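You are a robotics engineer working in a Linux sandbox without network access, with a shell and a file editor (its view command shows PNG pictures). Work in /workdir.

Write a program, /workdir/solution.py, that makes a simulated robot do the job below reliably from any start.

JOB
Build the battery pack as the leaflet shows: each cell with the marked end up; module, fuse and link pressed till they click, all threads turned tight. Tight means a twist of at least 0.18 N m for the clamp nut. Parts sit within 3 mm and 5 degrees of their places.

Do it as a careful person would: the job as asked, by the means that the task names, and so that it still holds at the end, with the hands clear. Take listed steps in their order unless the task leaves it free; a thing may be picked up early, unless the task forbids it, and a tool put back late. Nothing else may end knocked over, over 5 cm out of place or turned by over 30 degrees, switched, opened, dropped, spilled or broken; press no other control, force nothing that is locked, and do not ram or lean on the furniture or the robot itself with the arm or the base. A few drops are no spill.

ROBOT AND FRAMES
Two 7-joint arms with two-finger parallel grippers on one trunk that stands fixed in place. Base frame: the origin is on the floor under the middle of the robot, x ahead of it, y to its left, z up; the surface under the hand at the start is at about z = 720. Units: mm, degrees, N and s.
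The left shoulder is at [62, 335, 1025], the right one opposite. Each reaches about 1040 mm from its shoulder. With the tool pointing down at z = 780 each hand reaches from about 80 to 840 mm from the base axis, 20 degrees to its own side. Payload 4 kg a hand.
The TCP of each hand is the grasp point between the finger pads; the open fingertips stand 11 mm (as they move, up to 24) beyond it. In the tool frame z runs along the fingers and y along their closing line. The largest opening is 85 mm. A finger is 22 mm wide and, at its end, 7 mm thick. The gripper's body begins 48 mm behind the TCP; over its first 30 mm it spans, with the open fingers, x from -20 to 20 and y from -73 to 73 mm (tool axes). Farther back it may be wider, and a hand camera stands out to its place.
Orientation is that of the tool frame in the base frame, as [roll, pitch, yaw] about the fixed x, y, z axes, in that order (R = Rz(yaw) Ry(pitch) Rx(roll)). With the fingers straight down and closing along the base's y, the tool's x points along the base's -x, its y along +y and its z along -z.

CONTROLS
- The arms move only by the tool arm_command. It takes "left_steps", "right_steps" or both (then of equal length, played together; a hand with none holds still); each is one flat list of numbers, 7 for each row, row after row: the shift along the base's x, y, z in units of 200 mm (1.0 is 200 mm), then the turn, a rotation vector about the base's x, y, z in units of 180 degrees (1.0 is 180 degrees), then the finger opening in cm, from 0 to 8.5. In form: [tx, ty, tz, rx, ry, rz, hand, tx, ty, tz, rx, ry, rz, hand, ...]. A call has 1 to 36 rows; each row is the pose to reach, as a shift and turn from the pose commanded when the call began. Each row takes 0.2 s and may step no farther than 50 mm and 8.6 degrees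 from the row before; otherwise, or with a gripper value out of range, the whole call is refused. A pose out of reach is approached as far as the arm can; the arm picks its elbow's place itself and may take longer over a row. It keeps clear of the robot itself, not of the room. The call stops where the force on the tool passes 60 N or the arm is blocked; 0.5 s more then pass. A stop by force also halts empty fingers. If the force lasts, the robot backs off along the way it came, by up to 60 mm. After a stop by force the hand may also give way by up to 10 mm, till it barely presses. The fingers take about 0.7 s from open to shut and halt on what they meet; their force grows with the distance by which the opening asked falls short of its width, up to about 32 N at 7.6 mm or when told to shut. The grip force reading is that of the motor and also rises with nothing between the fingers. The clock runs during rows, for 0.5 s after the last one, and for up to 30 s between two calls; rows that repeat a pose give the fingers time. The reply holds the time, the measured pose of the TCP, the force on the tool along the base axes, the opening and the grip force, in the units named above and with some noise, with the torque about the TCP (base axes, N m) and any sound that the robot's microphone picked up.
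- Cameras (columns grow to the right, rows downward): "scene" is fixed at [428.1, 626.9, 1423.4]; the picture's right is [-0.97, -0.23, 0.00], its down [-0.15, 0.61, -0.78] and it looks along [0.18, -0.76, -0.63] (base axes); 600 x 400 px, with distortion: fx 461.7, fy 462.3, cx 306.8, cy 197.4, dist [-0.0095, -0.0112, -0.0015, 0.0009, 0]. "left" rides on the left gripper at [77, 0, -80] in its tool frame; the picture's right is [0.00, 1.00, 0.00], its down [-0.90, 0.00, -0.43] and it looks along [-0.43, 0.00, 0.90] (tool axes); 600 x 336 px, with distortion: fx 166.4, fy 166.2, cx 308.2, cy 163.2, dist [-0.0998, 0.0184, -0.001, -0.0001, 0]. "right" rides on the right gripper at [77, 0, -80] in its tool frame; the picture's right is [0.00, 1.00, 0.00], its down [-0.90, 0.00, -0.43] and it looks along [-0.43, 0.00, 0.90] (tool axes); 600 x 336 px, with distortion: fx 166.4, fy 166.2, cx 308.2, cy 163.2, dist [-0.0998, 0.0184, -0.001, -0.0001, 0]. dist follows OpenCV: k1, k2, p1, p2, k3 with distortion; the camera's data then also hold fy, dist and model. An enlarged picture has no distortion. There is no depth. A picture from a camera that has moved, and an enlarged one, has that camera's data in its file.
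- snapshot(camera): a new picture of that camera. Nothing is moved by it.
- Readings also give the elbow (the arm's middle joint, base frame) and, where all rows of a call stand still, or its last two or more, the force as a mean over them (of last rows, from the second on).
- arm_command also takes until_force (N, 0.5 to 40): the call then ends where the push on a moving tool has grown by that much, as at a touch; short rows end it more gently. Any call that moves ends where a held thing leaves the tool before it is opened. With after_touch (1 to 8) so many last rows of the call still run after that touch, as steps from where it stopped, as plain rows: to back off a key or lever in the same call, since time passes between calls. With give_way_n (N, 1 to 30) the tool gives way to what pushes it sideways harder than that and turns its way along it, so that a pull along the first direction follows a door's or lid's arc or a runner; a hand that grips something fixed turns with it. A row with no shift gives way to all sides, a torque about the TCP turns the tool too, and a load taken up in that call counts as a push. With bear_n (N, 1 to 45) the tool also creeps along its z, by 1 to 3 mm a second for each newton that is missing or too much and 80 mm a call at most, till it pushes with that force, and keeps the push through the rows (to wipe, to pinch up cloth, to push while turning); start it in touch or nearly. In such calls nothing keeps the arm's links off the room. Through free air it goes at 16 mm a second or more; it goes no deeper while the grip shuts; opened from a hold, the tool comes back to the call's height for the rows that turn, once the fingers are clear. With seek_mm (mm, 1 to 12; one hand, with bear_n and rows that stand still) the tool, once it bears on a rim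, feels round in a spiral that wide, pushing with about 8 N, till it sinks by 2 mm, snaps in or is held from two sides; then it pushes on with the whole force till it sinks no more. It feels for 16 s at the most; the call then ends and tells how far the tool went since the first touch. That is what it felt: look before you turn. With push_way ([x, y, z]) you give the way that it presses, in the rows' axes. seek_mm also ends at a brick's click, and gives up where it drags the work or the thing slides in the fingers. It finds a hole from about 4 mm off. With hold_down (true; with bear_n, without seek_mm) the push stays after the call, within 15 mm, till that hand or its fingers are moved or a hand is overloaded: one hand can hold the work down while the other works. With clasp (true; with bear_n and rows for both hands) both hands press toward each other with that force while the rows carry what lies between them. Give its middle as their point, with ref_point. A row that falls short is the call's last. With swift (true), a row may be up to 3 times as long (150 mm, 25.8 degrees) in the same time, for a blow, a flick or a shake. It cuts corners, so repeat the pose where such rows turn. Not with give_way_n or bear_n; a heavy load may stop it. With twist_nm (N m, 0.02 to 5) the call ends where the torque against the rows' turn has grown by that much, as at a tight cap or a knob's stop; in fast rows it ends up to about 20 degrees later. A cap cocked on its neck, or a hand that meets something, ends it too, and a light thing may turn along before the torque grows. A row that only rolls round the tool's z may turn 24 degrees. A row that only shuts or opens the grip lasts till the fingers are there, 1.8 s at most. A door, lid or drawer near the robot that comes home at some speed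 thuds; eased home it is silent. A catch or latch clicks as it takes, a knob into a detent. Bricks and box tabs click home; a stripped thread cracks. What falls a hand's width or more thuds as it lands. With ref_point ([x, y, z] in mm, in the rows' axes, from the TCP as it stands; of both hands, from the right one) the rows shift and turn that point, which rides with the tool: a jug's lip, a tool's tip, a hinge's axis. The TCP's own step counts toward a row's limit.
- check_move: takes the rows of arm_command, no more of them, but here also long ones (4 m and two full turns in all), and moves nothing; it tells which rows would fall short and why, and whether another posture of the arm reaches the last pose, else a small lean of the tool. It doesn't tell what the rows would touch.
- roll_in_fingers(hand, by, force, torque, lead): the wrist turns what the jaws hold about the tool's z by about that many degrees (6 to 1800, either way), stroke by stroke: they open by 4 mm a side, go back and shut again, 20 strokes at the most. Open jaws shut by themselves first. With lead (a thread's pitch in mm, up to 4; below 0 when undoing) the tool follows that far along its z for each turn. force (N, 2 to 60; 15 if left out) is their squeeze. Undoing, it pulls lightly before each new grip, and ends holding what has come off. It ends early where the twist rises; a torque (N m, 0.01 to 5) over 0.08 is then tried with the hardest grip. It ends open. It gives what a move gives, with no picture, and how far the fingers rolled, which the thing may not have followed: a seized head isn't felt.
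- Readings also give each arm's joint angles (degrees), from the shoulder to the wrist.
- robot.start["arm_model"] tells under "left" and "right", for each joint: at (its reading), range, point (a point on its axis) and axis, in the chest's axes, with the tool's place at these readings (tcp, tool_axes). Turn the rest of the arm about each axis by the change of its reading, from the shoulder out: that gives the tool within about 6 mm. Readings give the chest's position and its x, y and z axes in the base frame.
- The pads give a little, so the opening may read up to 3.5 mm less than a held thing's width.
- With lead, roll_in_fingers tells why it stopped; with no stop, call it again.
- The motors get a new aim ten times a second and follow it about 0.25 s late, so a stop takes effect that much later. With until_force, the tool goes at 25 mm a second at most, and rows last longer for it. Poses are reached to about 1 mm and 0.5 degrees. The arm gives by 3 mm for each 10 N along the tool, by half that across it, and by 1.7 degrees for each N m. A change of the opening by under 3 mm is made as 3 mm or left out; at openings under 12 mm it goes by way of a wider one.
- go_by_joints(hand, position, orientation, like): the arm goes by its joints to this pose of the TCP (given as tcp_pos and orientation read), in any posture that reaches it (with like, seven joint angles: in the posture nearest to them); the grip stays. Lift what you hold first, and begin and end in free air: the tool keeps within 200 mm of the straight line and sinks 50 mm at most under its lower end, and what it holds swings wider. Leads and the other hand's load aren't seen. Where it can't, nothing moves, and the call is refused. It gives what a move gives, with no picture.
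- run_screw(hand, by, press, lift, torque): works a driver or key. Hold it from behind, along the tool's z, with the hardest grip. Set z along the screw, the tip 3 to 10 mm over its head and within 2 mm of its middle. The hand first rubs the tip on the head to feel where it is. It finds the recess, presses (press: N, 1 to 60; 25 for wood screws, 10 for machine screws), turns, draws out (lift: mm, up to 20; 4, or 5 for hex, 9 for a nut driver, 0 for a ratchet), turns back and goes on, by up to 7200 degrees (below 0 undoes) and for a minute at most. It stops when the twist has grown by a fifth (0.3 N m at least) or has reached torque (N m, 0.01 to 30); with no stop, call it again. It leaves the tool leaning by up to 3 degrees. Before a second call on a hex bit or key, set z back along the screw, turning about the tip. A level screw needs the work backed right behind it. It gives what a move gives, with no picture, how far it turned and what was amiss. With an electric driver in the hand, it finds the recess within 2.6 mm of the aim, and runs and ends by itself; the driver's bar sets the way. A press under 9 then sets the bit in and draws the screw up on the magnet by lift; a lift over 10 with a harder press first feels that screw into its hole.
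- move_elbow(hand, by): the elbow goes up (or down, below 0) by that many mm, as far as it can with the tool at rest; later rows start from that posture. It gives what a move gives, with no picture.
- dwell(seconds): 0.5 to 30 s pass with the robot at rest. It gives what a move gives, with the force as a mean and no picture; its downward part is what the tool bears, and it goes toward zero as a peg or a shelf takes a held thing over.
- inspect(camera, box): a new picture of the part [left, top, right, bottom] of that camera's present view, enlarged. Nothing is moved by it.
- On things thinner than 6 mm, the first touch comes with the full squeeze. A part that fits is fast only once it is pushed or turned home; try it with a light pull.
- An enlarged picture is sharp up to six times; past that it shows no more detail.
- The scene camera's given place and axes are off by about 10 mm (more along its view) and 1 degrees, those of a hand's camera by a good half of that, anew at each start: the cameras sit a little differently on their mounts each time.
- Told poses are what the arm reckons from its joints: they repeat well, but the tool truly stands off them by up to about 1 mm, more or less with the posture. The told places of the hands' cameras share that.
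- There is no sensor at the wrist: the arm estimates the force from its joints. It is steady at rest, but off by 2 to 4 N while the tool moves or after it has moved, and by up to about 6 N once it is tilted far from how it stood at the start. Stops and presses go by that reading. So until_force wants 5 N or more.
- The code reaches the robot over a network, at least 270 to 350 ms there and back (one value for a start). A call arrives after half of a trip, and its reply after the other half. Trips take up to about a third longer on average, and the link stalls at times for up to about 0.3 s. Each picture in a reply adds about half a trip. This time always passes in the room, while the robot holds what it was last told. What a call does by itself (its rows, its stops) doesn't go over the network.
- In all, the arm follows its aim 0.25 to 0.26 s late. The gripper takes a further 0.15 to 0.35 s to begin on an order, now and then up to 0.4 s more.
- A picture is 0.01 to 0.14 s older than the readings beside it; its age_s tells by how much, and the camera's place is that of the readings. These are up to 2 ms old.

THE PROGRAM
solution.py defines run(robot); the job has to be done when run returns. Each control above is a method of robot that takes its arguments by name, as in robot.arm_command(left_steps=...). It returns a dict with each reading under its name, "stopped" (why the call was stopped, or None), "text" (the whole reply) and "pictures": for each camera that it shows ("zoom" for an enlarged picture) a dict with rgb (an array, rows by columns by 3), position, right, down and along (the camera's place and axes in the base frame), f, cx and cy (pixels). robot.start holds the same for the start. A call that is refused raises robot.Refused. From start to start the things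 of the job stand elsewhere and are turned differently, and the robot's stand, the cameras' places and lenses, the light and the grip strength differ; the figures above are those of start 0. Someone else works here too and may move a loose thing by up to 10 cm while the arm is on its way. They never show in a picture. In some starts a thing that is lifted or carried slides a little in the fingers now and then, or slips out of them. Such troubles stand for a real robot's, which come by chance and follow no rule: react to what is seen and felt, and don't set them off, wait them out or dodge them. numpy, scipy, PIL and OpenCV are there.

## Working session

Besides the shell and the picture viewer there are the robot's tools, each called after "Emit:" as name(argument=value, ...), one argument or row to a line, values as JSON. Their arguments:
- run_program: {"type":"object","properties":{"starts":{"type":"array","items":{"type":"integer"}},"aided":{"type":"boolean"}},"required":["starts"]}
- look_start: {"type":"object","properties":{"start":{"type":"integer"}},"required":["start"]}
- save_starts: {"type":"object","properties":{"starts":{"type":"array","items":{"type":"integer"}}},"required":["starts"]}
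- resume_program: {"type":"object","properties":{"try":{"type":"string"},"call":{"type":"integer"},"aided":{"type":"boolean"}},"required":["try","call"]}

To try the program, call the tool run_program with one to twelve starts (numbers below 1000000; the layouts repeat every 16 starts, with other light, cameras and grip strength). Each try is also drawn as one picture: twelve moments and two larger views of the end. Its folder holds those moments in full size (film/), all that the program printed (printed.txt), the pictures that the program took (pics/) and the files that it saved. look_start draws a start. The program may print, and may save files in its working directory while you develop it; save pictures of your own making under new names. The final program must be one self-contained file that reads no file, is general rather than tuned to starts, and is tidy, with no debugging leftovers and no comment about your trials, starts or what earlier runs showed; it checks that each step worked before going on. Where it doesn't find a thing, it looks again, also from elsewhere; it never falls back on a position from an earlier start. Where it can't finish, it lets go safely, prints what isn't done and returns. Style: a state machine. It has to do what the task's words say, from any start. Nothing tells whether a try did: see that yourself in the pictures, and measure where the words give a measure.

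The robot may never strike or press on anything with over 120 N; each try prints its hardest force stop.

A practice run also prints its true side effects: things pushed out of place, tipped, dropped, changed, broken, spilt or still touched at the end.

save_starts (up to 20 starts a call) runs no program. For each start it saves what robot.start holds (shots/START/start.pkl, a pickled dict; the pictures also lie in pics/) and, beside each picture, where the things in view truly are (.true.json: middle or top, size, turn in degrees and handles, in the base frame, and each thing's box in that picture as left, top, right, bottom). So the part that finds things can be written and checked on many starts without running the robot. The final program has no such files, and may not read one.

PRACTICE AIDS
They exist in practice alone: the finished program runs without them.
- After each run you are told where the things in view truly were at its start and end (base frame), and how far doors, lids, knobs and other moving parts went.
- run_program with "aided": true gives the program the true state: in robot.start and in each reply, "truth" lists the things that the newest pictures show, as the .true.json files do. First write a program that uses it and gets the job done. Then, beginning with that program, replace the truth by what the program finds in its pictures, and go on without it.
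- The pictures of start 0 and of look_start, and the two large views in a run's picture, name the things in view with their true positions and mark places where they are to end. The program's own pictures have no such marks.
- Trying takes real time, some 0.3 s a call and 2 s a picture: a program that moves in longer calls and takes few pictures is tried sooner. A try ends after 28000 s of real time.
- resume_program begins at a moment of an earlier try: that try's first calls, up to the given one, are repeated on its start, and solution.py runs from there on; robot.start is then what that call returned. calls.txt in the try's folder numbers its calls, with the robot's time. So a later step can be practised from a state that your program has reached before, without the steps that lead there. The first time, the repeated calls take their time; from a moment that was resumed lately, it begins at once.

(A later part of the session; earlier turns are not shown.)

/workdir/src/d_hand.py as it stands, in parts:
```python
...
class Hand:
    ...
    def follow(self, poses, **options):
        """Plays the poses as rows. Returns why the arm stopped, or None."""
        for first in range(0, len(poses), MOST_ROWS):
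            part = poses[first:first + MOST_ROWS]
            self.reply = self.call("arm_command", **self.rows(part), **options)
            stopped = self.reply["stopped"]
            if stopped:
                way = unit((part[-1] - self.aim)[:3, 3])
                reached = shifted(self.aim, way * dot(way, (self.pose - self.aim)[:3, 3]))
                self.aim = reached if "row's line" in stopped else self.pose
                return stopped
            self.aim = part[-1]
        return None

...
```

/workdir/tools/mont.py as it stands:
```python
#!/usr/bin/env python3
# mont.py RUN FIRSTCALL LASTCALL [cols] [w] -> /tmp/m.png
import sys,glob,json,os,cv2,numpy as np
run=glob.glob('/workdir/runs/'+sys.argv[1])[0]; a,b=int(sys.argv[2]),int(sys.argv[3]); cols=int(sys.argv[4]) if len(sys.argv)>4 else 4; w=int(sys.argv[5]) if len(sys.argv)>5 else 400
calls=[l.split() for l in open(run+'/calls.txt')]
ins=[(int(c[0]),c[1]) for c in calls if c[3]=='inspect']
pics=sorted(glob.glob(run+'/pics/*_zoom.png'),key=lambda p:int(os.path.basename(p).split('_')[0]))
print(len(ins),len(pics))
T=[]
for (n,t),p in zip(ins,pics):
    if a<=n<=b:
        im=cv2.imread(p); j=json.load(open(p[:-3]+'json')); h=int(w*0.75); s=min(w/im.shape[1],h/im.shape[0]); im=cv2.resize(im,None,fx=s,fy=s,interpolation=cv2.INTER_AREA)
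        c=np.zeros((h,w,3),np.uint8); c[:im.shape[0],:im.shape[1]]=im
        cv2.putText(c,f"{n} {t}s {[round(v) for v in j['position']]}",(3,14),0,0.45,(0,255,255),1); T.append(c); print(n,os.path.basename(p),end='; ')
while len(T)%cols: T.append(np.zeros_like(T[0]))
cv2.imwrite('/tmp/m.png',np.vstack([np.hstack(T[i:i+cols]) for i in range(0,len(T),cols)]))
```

View /tmp/m.png

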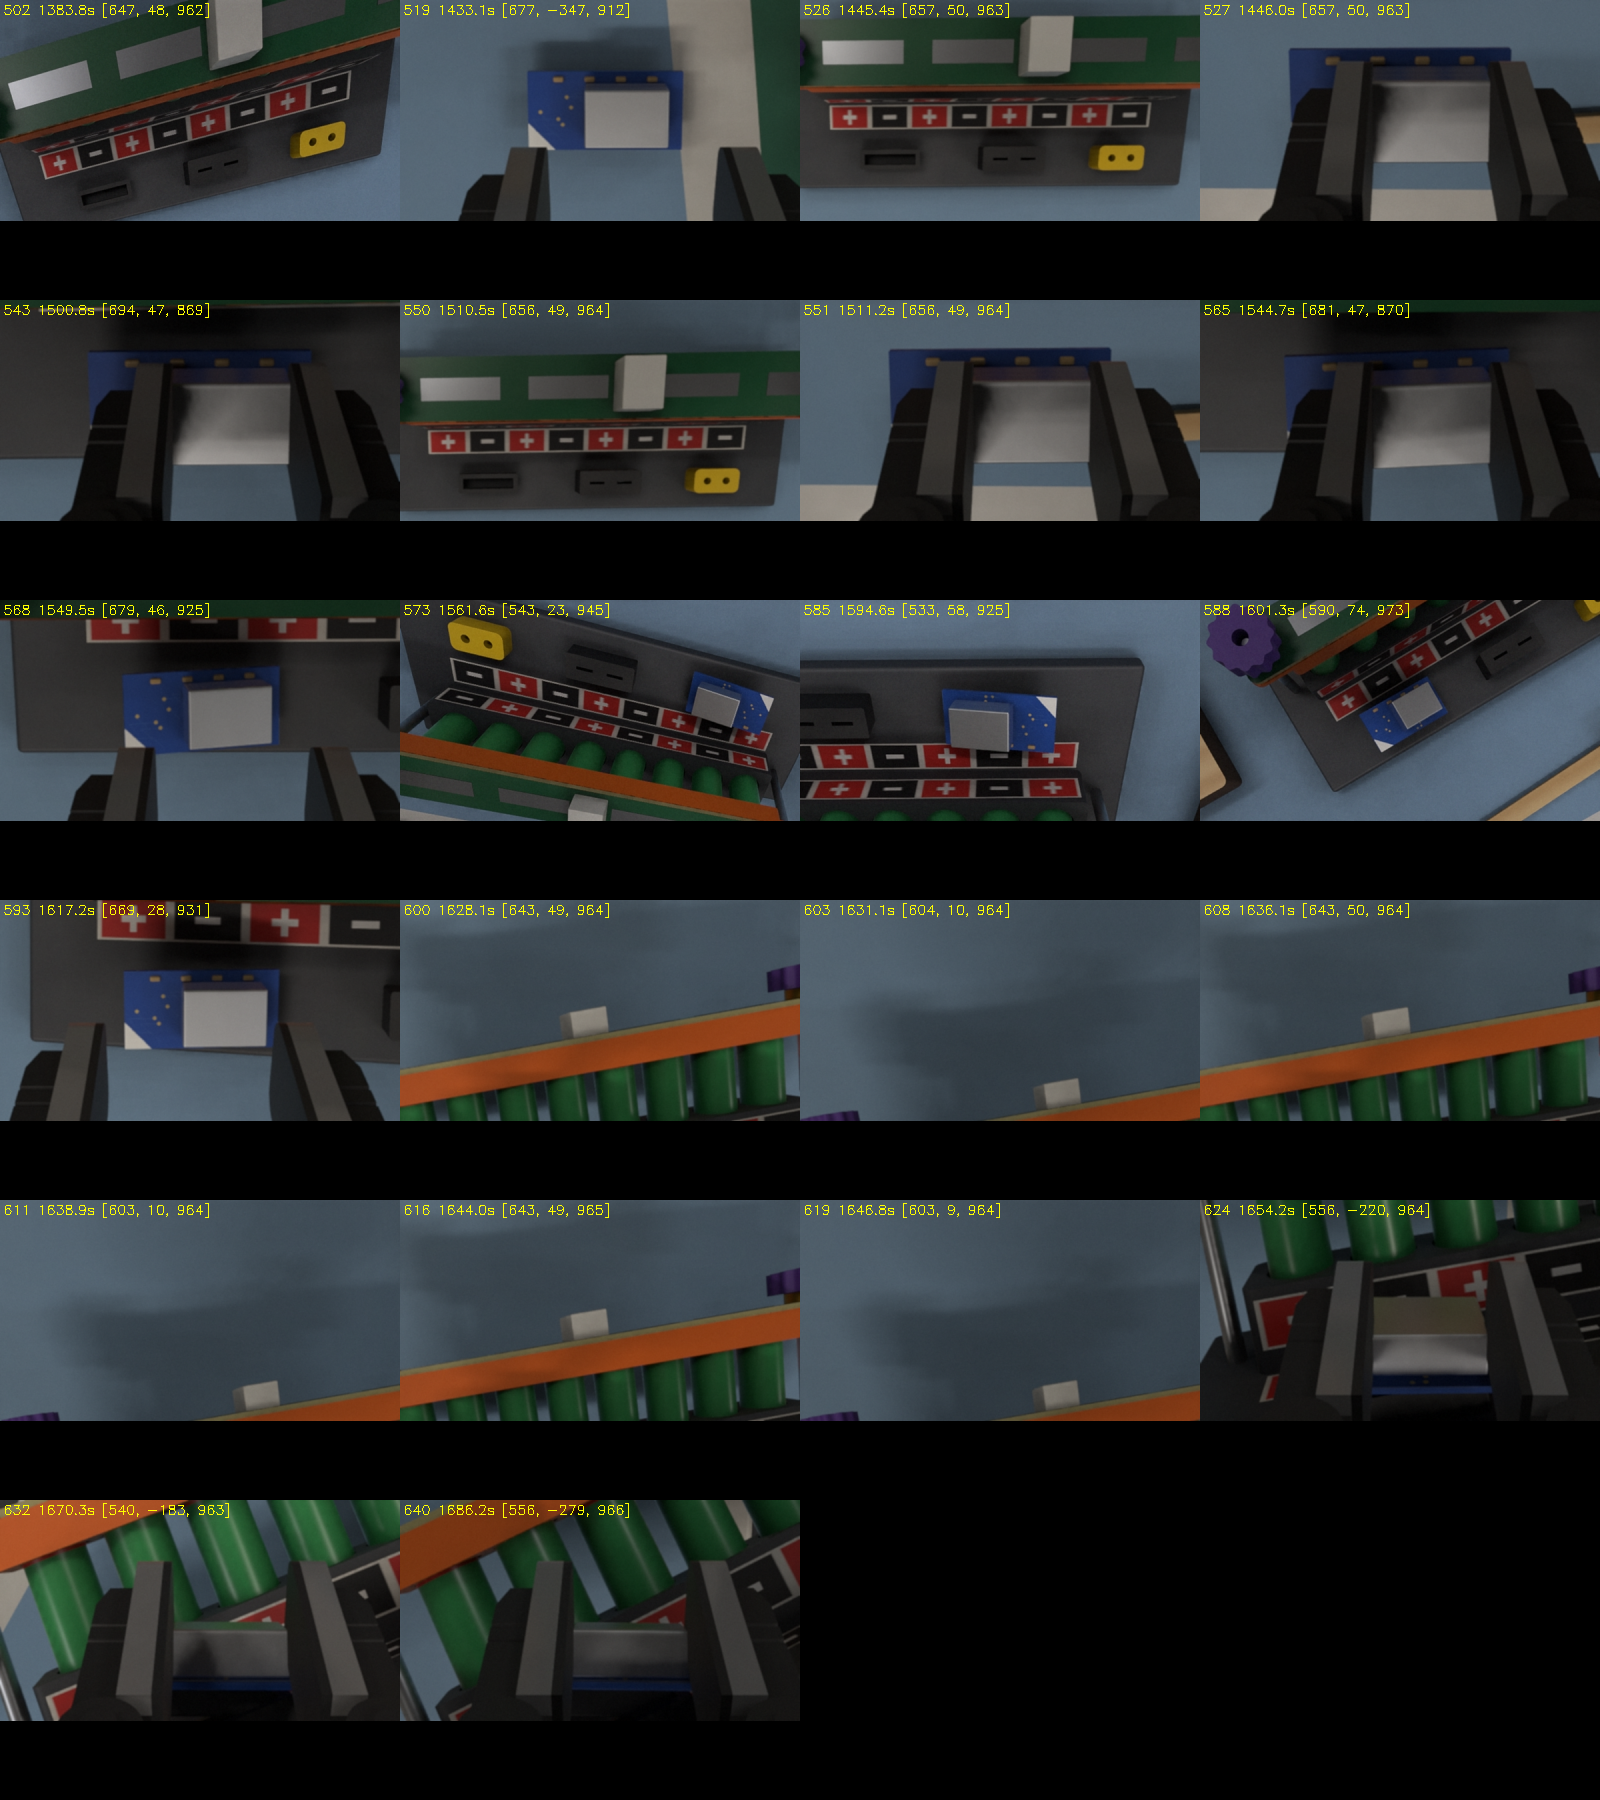

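```bash
cd /workdir && awk 'NR>540 && NR<760' runs/056_start800/calls.txt | grep -v check_move | sed 's/arm_command/a/; s/ s / /' | tr '\n' ';'; tools/mont.py 056_start800 540 700
```

```text
541 1444.2 inspect;543 1450.2 a;544 1450.5 inspect;545 1451.7 a;546 1454.7 a;547 1456.2 a;548 1458.3 a;550 1463.4 a;551 1463.7 inspect;552 1465.5 a;553 1468.7 a;554 1469.9 a;555 1472.3 a;557 1478.1 a;559 1486.5 a;560 1488.0 a;561 1488.3 inspect;562 1489.5 a;563 1492.3 a;564 1493.8 a;565 1495.8 a;567 1501.2 a;568 1501.5 inspect;569 1502.2 inspect;571 1504.8 a;572 1506.2 a;573 1509.0 a;574 1511.7 a;575 1516.3 a;576 1521.0 a;577 1525.6 a;578 1526.8 a;579 1530.0 a;580 1533.2 a;581 1534.8 a;582 1535.1 inspect;583 1537.2 a;584 1539.6 a;585 1539.9 inspect;587 1546.5 a;589 1551.8 a;590 1552.1 inspect;592 1558.4 a;593 1558.7 inspect;595 1563.2 a;596 1563.6 inspect;597 1564.8 a;598 1565.8 a;599 1567.8 a;600 1568.8 a;601 1569.8 a;602 1571.2 a;603 1573.0 a;604 1582.0 go_by_joints;605 1585.6 go_by_joints;607 1588.7 a;609 1592.6 a;610 1592.9 inspect;612 1596.4 a;613 1596.7 inspect;615 1599.3 a;616 1599.6 inspect;618 1602.6 a;619 1602.9 inspect;621 1605.5 a;622 1605.8 inspect;624 1610.0 a;625 1610.3 inspect;627 1615.2 a;628 1615.5 inspect;630 1619.1 a;631 1619.5 inspect;633 1622.7 a;634 1623.0 inspect;636 1626.4 a;637 1626.7 inspect;639 1631.6 a;640 1632.0 inspect;642 1635.4 a;644 1639.7 a;645 1640.0 inspect;647 1643.4 a;648 1643.7 inspect;650 1646.3 a;651 1646.6 inspect;653 1649.1 a;654 1649.4 inspect;656 1653.5 a;657 1653.8 inspect;659 1658.7 a;660 1659.0 inspect;662 1662.3 a;663 1662.6 inspect;665 1665.8 a;666 1666.2 inspect;668 1669.7 a;669 1670.0 inspect;671 1674.9 a;672 1675.2 inspect;674 1692.4 a;675 1692.8 inspect;677 1699.0 a;678 1699.3 inspect;680 1705.2 a;681 1705.6 inspect;682 1706.8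 a;683 1707.7 a;684 1709.8 a;685 1710.7 a;686 1711.8 a;687 1712.9 a;688 1714.7 a;689 1723.6 go_by_joints;690 1726.5 go_by_joints;692 1729.6 a;694 1732.8 a;695 1733.1 inspect;697 1736.8 a;698 1737.1 inspect;700 1739.8 a;701 1740.0 inspect;703 1742.9 a;704 1743.2 inspect;706 1745.7 a;707 1746.0 inspect;709 1750.1 a;710 1750.3 inspect;712 1755.2 a;713 1755.5 inspect;715 1759.0 a;716 1759.2 inspect;718 1762.5 a;719 1762.8 inspect;721 1766.2 a;722 1766.5 inspect;724 1771.4 a;725 1771.7 inspect;727 1774.9 a;729 1778.8 a;730 1779.2 inspect;732 1782.7 a;733 1783.0 inspect;735 1785.7 a;736 1786.0 inspect;738 1788.3 a;739 1788.6 inspect;741 1792.7 a;742 1793.1 inspect;744 1798.0 a;745 1798.3 inspect;747 1801.6 a;748 1801.9 inspect;750 1805.1 a;751 1805.5 inspect;753 1808.9 a;754 1809.2 inspect;756 1814.1 a;757 1814.4 inspect;759 1830.9 a;484 484
541 597_zoom.png; 544 600_zoom.png; 551 607_zoom.png; 561 618_zoom.png; 568 625_zoom.png; 569 626_zoom.png; 582 639_zoom.png; 585 642_zoom.png; 590 647_zoom.png; 593 651_zoom.png; 596 654_zoom.png; 610 668_zoom.png; 613 671_zoom.png; 616 674_zoom.png; 619 677_zoom.png; 622 680_zoom.png; 625 683_zoom.png; 628 686_zoom.png; 631 689_zoom.png; 634 692_zoom.png; 637 695_zoom.png; 640 698_zoom.png; 645 703_zoom.png; 648 707_zoom.png; 651 710_zoom.png; 654 713_zoom.png; 657 716_zoom.png; 660 719_zoom.png; 663 722_zoom.png; 666 725_zoom.png; 669 728_zoom.png; 672 731_zoom.png; 675 734_zoom.png; 678 737_zoom.png; 681 740_zoom.png; 695 755_zoom.png; 698 758_zoom.png; 
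```

View /tmp/m.png

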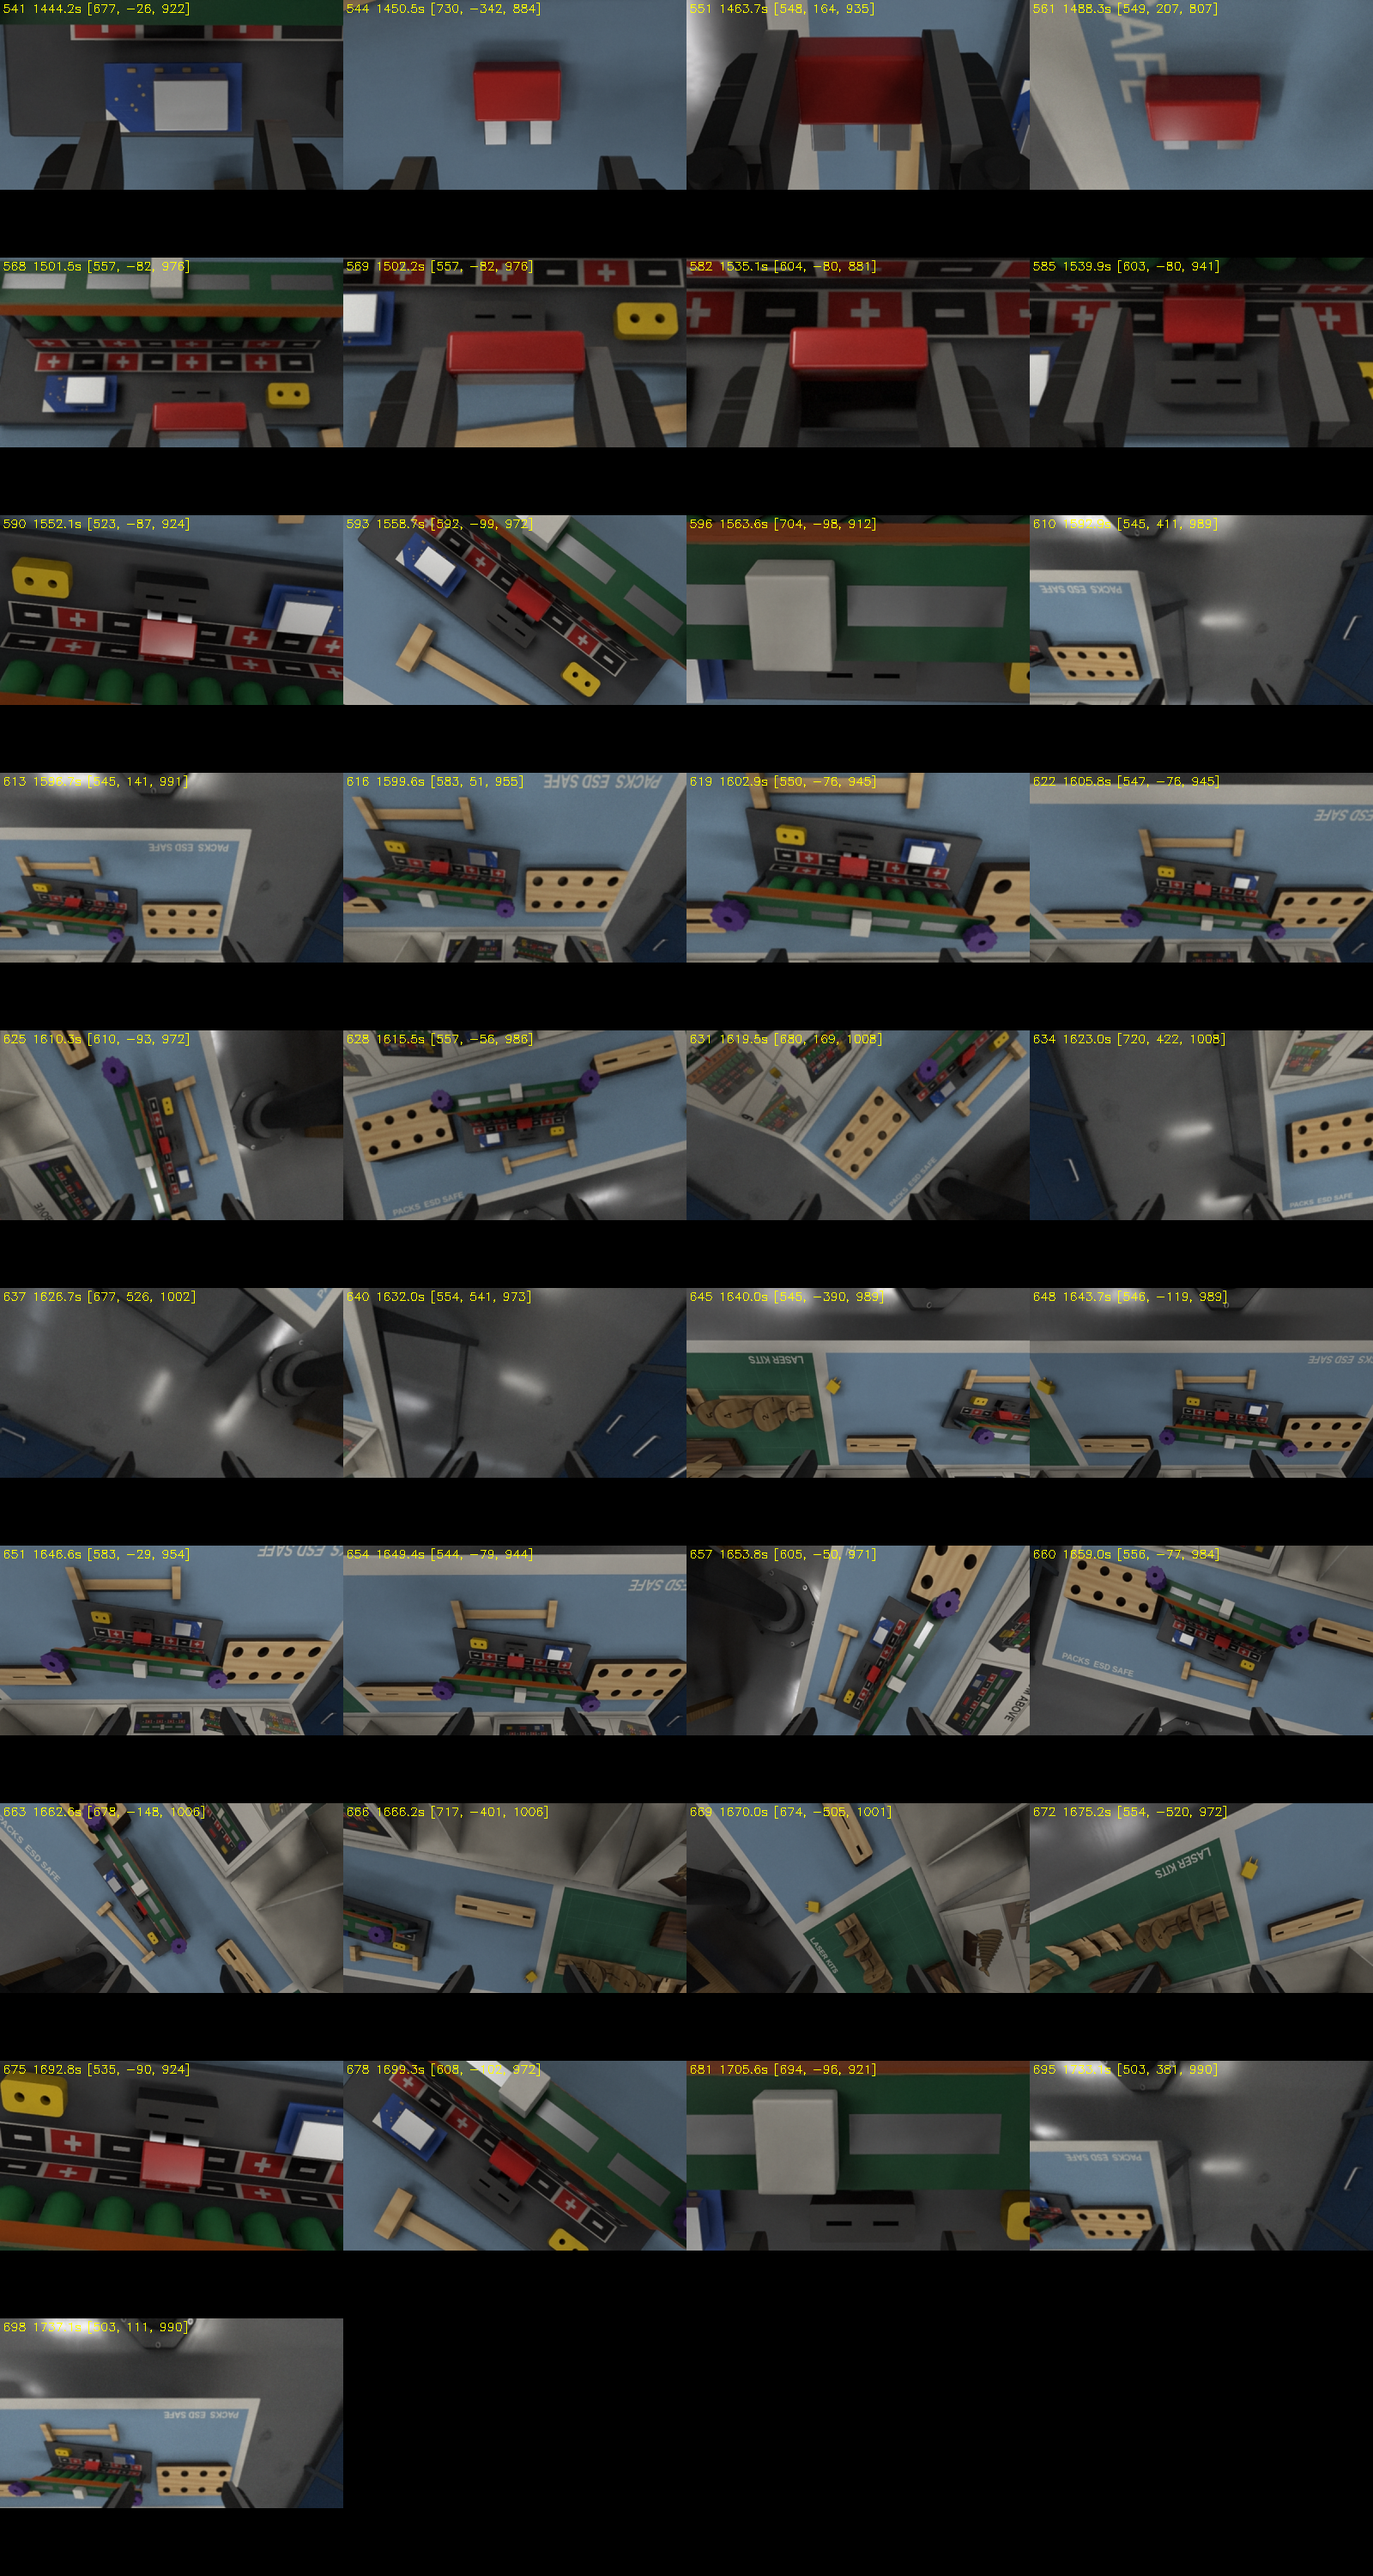

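```bash
cd /workdir && cat > tools/calls.sh <<'P'
awk -v a=$2 -v b=$3 'NR>=a-1&&NR<=b{ if(NR>=a && $4!="check_move") printf "%s:%s%.1f ", $1, ($4=="arm_command"?"":substr($4,1,3)), $2-t; t=$2 }' /workdir/runs/$1/calls.txt; echo
P
chmod +x tools/calls.sh; grep -n go_by runs/056_start811/calls.txt | awk -F: '{printf "%s ", $1}'; echo; grep -n roll_in runs/056_start811/calls.txt | awk -F: '{printf "%s ", $1}'; echo; tools/calls.sh 056_start811 520 660;  grep -n "roll_in\|go_by" runs/056_start804/calls.txt | awk '{printf "%s%s ", $1,substr($4,1,1)}'
```

```text
1 2 602 603 690 691 779 780 861 862 945 946 1031 1032 1167 1168 1352 1353 1438 1439 1518 1519 1598 1599 1682 1683 1762 1763 1850 1851 1936 1937 2024 2025 2108 2109 2188 2189 2268 2269 2352 2353 2436 2437 2518 2519 
417 418 456 457 472 489 506 
520:3.2 521:ins0.3 522:ins0.6 524:1.8 525:1.4 526:3.0 527:2.2 528:4.6 529:17.1 530:4.6 531:1.0 532:3.2 533:3.3 534:3.2 535:3.3 536:1.8 537:1.4 538:2.4 539:ins0.4 541:4.0 542:ins0.3 543:1.2 544:3.1 545:1.6 546:2.1 548:5.3 549:ins0.4 550:1.8 551:2.8 552:1.4 553:2.4 555:5.0 557:8.0 558:1.4 559:ins0.4 560:1.1 561:2.9 562:1.8 563:2.0 565:7.8 566:ins0.3 567:ins0.6 569:2.1 570:1.4 571:2.8 572:2.5 573:4.6 574:5.0 575:4.6 576:1.2 577:3.2 578:3.2 579:1.4 580:ins0.4 581:1.9 582:2.4 583:ins0.3 585:6.1 587:5.1 588:ins0.3 590:5.8 591:ins0.3 593:3.6 594:ins0.3 595:1.2 596:1.0 597:2.1 598:1.0 599:1.0 600:1.2 601:1.7 602:go_8.7 603:go_3.6 605:2.9 607:3.4 608:ins0.3 610:3.0 611:ins0.4 613:2.3 614:ins0.2 616:2.4 617:ins0.3 619:1.8 620:ins0.3 622:3.6 623:ins0.3 625:4.4 626:ins0.3 628:3.3 629:ins0.4 631:2.8 632:ins0.3 634:3.0 635:ins0.4 637:4.4 638:ins0.4 640:3.1 642:3.9 643:ins0.3 645:3.0 646:ins0.3 648:2.2 649:ins0.3 651:2.0 652:ins0.3 654:3.6 655:ins0.4 657:4.5 658:ins0.4 660:2.9 
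1:1g 2:2g 432:432r 433:433r 472:472r 488:488g 489:489g 572:572g 573:573g 654:654g 655:655g 738:738g 739:739g 819:819g 820:820g 902:902g 903:903g 986:986g 987:987g 1067:1067g 1068:1068g 1148:1148g 1149:1149g 1230:1230g 1231:1231g 1314:1314g 1315:1315g 1397:1397g 1398:1398g 1480:1480g 1481:1481g 1563:1563g 1564:1564g 
```

```bash
cd /workdir && sed -i 's/h=int(w\*0.75)/h=int(w*0.57)/' tools/mont.py && tools/mont.py 056_start811 515 595 4 360
```

```text
660 660
521 578_zoom.png; 522 579_zoom.png; 539 596_zoom.png; 542 600_zoom.png; 549 607_zoom.png; 559 617_zoom.png; 566 624_zoom.png; 567 625_zoom.png; 580 639_zoom.png; 583 642_zoom.png; 588 647_zoom.png; 591 650_zoom.png; 594 653_zoom.png; 
```

View /tmp/m.png

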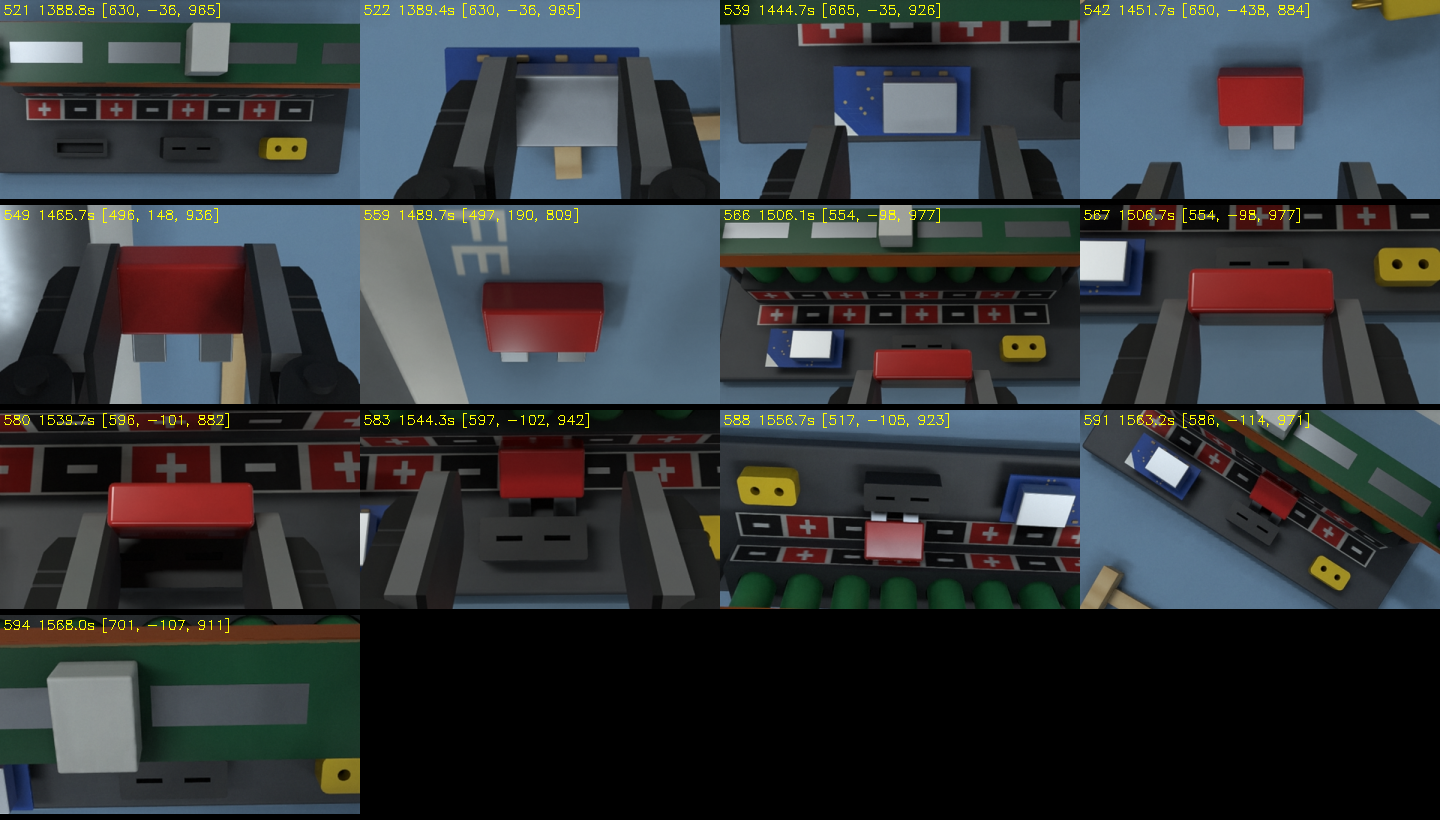

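```bash
cd /workdir && cat src/c_view.py && sed -n 95,212p src/b_parts.py
```

```text
# ---------------------------------------------------------------- pictures

HIDDEN = 255


def picture_pose(picture):
    pose = np.eye(4)
    axes = np.array([picture["right"], picture["down"], picture["along"]]).T
    pose[:3, :3], pose[:3, 3] = Rotation.from_matrix(axes).as_matrix(), picture["position"]
    return pose


class Camera:
    """A hand camera: where it is said to sit, the measured correction to that, and its colour cast."""

    def __init__(self, picture, tool):
        self.f, self.centre = picture["f"], np.array([picture["cx"], picture["cy"]])
        self.distortion = picture["dist"][:2]
        self.size = np.array(picture["rgb"].shape[1::-1], float)
        self.told = inv(tool) @ picture_pose(picture)
        self.correction = np.eye(4)
        self.gain = np.ones(3)
        self.offset = np.eye(4)     # the true tool in the frame that its arm reckons
        self.rise = 0.0             # and how much higher that arm stands

    def true_tool(self, told):
        return shifted(told @ self.offset, UP * self.rise)

    @property
    def on_tool(self):
        return self.told @ self.correction

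    def box_round(self, tool, points):
        local = apply(inv(tool @ self.on_tool), points)
        flat = np.clip(local[:, :2] / np.maximum(local[:, 2:], 1), -2, 2)
        radius = np.minimum(dot(flat, flat), 4)[:, None]
        pixels = self.centre + self.f * flat * (1 + self.distortion[0] * radius + self.distortion[1] * radius ** 2)
        low, high = np.clip(pixels.min(axis=0), 0, self.size), np.clip(pixels.max(axis=0), 0, self.size)
        half = np.clip((high - low) / 2 + 2, self.size / 12, self.size / 2)
        middle = np.clip((low + high) / 2, half, self.size - half)
        return np.clip(np.r_[middle - half, middle + half], 0, np.r_[self.size, self.size])


class View:
    """An undistorted picture, with the pose and the opening of the hand that took it."""

    def __init__(self, picture, camera, opening):
        self.rgb, self.f, self.centre = picture["rgb"], picture["f"], np.array([picture["cx"], picture["cy"]])
        self.camera, self.told, self.opening = camera, picture_pose(picture), opening

    @property
    def tool(self):
        return self.camera.true_tool(self.told @ inv(self.camera.told))

    @property
    def pose(self):
        return self.tool @ self.camera.on_tool

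    def project(self, points):
        pose = self.pose
        local = (points - pose[:3, 3]) @ pose[:3, :3]
        return self.centre + self.f * local[..., :2] / np.maximum(local[..., 2:], 1e-3)

    def shows(self, points, margin=0.0):
        """Which points lie in the picture, or no more than margin outside it."""
        half = np.array(self.rgb.shape[1::-1]) / 2
        depth = (points - self.pose[:3, 3]) @ self.pose[:3, 2]
        outside = (np.abs(self.project(points) - half) - half).max(axis=1)
        return (depth > 30) & (outside * depth < margin * self.f)

    @cached_property
    def colours(self):
        """The colour code of each pixel; 0 for none of the known ones, HIDDEN behind the fingers."""
        tinted = cv2.GaussianBlur(self.rgb.astype(np.float32), (0, 0), 0.7) * np.float32(self.camera.gain / 255)
        hsv = cv2.cvtColor(tinted, cv2.COLOR_RGB2HSV)
        hsv[..., 0] = (hsv[..., 0] + 60) % 360 - 60
        codes = np.zeros(hsv.shape[:2], np.uint8)
        for name, ranges in reversed(COLOURS.items()):
            codes[cv2.inRange(hsv, *np.transpose(ranges)) > 0] = COLOUR_CODE[name]
        for box in gripper_boxes(self.opening)[:6] + [[-1.0] * 3, [1.0] * 3]:
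            pixels = self.project(apply(self.tool, box_corners(box[None])))
            cv2.fillConvexPoly(codes, cv2.convexHull(pixels.round().astype(np.int32)), HIDDEN)
        return np.pad(codes[1:-1, 1:-1], 1, constant_values=HIDDEN)

    def refresh(self):
        """To be called when the camera's calibration has changed."""
        self.__dict__.pop("colours", None)

    def colour_at(self, pixels):
        height, width = self.colours.shape
        return self.colours[np.clip(pixels[..., 1] + 0.5, 0, height - 1).astype(int),
                            np.clip(pixels[..., 0] + 0.5, 0, width - 1).astype(int)]

    def rgb_at(self, pixels):
        return cv2.remap(self.rgb, pixels.astype(np.float32), None, cv2.INTER_LINEAR).astype(np.float32)


def balance_colours(camera, views):
    """Sets the camera's gains so that the mat, the commonest bluish thing on the bench, has its tint."""
    bench = grid(spaced(500, 760, 6), spaced(-350, 300, 6), [TABLE])
    seen = np.vstack([view.rgb_at(view.project(bench)[None])[0] for view in views])
    seen = seen[seen.sum(axis=1) > 120]
    blueness = (seen[:, 2] - seen[:, 0]) / seen.sum(axis=1)
    camera.gain = MAT_TINT / np.median(seen[blueness > np.median(blueness)], axis=0)
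        return self.solids[0].colour

    @cached_property
    def corners(self):
        return np.vstack([solid.corners for solid in self.solids])

    @cached_property
    def points(self):
        """Points all over the part, for keeping the gripper clear of it."""
        return np.vstack([solid.skin(4.0)[0] for solid in self.solids])

    @cached_property
    def spots(self):
        """Points of known colour on the outside, their normals and their colour codes."""
        found = []
        for solid in (solid for solid in self.solids if solid.colour):
            points, normals = solid.skin(min(self.gap, np.ptp(solid.corners, axis=0).max() / 5), 1.5)
            covered = [other.depth(points + normals * 0.3) > 0 for other in self.solids if other is not solid]
            covered += [hole.depth(points) > -1.5 for hole in self.holes]
            keep = ~np.any(covered + [np.zeros(len(points), bool)], axis=0)
            found.append(np.c_[points, normals, np.full(len(points), COLOUR_CODE[solid.colour])][keep])
        found = np.vstack(found)
        return found[:, :3], found[:, 3:6], found[:, 6].astype(int)

    @cached_property
    def halo(self):
        """Points a little way off the body, where its colour must not show when seen across their normals."""
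        points, normals = self.solids[0].skin(2 * self.gap)
        points = points + 6 * normals
        keep = np.all([solid.depth(points) < -3 for solid in self.solids if solid.colour], axis=0)
        if self.size[2] < 2:
            return points[keep & (normals[:, 2] == 0)], normals[keep & (normals[:, 2] == 0)] * 0.55
        return points[keep], normals[keep]

    @cached_property
    def spins(self):
        return np.array([frame(yaw=yaw) for yaw in np.arange(0, 360, self.period or 15)])

    @cached_property
    def size(self):
        return np.ptp(self.solids[0].corners, axis=0)

    @property
    def long(self):
        return bool(self.size[1] > 100)

    def colours_along(self, eye, rays):
        """The code of the colour that each ray from the eye meets first; 0 for none. Pins mirror their body."""
        entries = [np.full(len(rays), 1e9)] + [solid.entry(eye, rays) for solid in self.solids]
        codes = [COLOUR_CODE.get(self.colour if self.pins else solid.colour, 0) for solid in self.solids]
        return np.array([0] + codes)[np.argmin(entries, axis=0)]

    def turns(self, pitch):
        """The ways in which it can lie with this pitch, as far as they look different."""
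        if not self.period and pitch % 180 == 0:
            return [frame(pitch=pitch)]
        step = 4 if self.long else 15
        return [frame(pitch=pitch, yaw=yaw) for yaw in range(0, 180 if self.period == 180 else 360, step)]

    def stages(self, pose):
        """The pitches and heights at which it can be set down, those nearest to this pose first; a rod also lies."""
        level = sorted((rest for rest in self.rests[::-1] if rest[0] % 90 == 0), key=lambda rest: -rest[1])
        found = sorted(dict(level).items(), key=lambda rest: abs(rest[0] - angle(pose[:3, 2], UP)))
        return found + [(90, self.size[0] / 2)] * bool(self.size[2] > 2 * self.size[0] and not self.period)

    def clearance(self, pose):
        """How far its lowest point lies under its origin."""
        return -(self.corners @ pose[2, :3]).min()

    @cached_property
    def falls(self):
        """How it may lie after a fall, on the table or on other things: heights, and the turns to try at each."""
        pitches = np.arange(-180, 180, 30) if self.long or self.period == 360 else np.arange(0, 181, 18)
        lowest = {pitch: self.clearance(frame(pitch=pitch)) for pitch in pitches}
        return [(height, [turn for pitch in pitches if -4 < height - lowest[pitch] < 32 for turn in self.turns(pitch)])
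                for height in np.arange(min(lowest.values()), 46, 6.5)]


SLOT_Y = (np.arange(8) - 3.5) * 24.0
POSTS = (-107.0, 107.0)
ROW_X, POST_TOP, BLOCK_TOP, PLATE = 22.0, 79.0, 24.0, 12.0

CRADLE = Kind("cradle", period=360, gap=7, solids=[
    *[block(12, 21, -0.1, 0.1, "red", 0, y) for y in SLOT_Y[1::2]],
    *[block(0.2, 21, 8, 20, "red", 8, y) for y in SLOT_Y[1::2]],
    block(14, 26, 0, 10.8, "yellow", -25, -75), block(14, 36, 0, 12.6, None, -25, -12),
    block(11, 36, 0, 7.7, None, -25, 60), block(90, 240, -PLATE, -0.1, "dark", 2),
    block(28, 196, 0, BLOCK_TOP, None, ROW_X + 0.1),
    *[rod(5.8, 0, POST_TOP, None, ROW_X, y) for y in POSTS]])
CELL = Kind(
    "cell", period=0, gap=5, buried=-12, rests=[(0, 32.5), (0, 38.5), (180, 32.5), (180, 38.5)],
    solids=[rod(18.4, -23, 23, "green"), rod(18.4, 23, 30, "red"), rod(18.4, -30, -23, "dark"),
            rod(18.4, 30, 31.5, "green"), rod(18.4, -32.3, -30, "green"), rod(15.3, 31.5, 31.7, "red"),
            rod(6.4, 31.7, 32.5, None), rod(13.8, -32.5, -32.3, "pale")])
CLAMP = Kind(
    "clamp", gap=9, rests=[(0, 12.5)],
    solids=[block(26.8, 231.6, -2.5, 0, "orange"), block(26, 194.5, -12.7, -2.5, "orange")],
    holes=[*[rod(11, -13, 0, None, 0, y) for y in SLOT_Y], *[rod(7.2, -3, 0, None, 0, y) for y in POSTS]])
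STRIP = Kind(
    "contact strip", gap=7, rests=[(0, 4.5), (0, 14), (-24, 10.5), (24, 10.5), (-42, 10), (42, 10)],
    solids=[block(26.2, 231.8, -0.1, 0, "green"), block(26, 231.6, -1.6, -0.1, None), block(20, 15, 0, 12, "pale"),
            *[block(10, 34, 0, 0.1, None, 0, y) for y in (-72, -24, 24, 72)],
            *[rod(6, -4.5, -1.6, None, 0, y) for y in SLOT_Y]],
    holes=[rod(7.2, -1.6, 0, None, 0, y) for y in POSTS])
NUT = Kind(
    "nut", period=0, rests=[(0, 9.7)],
    solids=[rod(25.5, -4.8, 4.8, "purple"), rod(12, -9.8, -4.8, None)], holes=[rod(6.7, -10, 5, None)])
MODULE = Kind(
    "guard module", period=360, gap=3, rests=[(0, 8.3), (-35, 8.5), (35, 8.5)], lookalikes=[frame(), frame(yaw=180)],
    solids=[block(24, 46, -1.6, 0, "blue"), block(17, 24, 0, 9.1, None, 0, -6), block(17, 24, 9.1, 9.2, "pale", 0, -6),
            Solid([(-12, 23), (-12, 14), (-3, 23)], 0, 0.1, "pale"), block(5, 29.5, -8.4, -1.6, None)])
FUSE = Kind(
    "fuse", rests=[(90, 4.5)], lookalikes=[frame(), frame(roll=180)], pins=True,
    rounded=rounded_box((9, 29, 19), 1.2),
    solids=[block(8.6, 28.6, -9.4, 9.4, "red"), *[block(0.8, 8, -20.5, -9.4, None, 0, y) for y in (-8, 8)]])
LINK = Kind(
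    "link", rests=[(90, 6)], lookalikes=[frame(roll=roll) for roll in (0, 90, 180, 270)], pins=True,
    rounded=rounded_box((12, 22, 21), 2.2),
```

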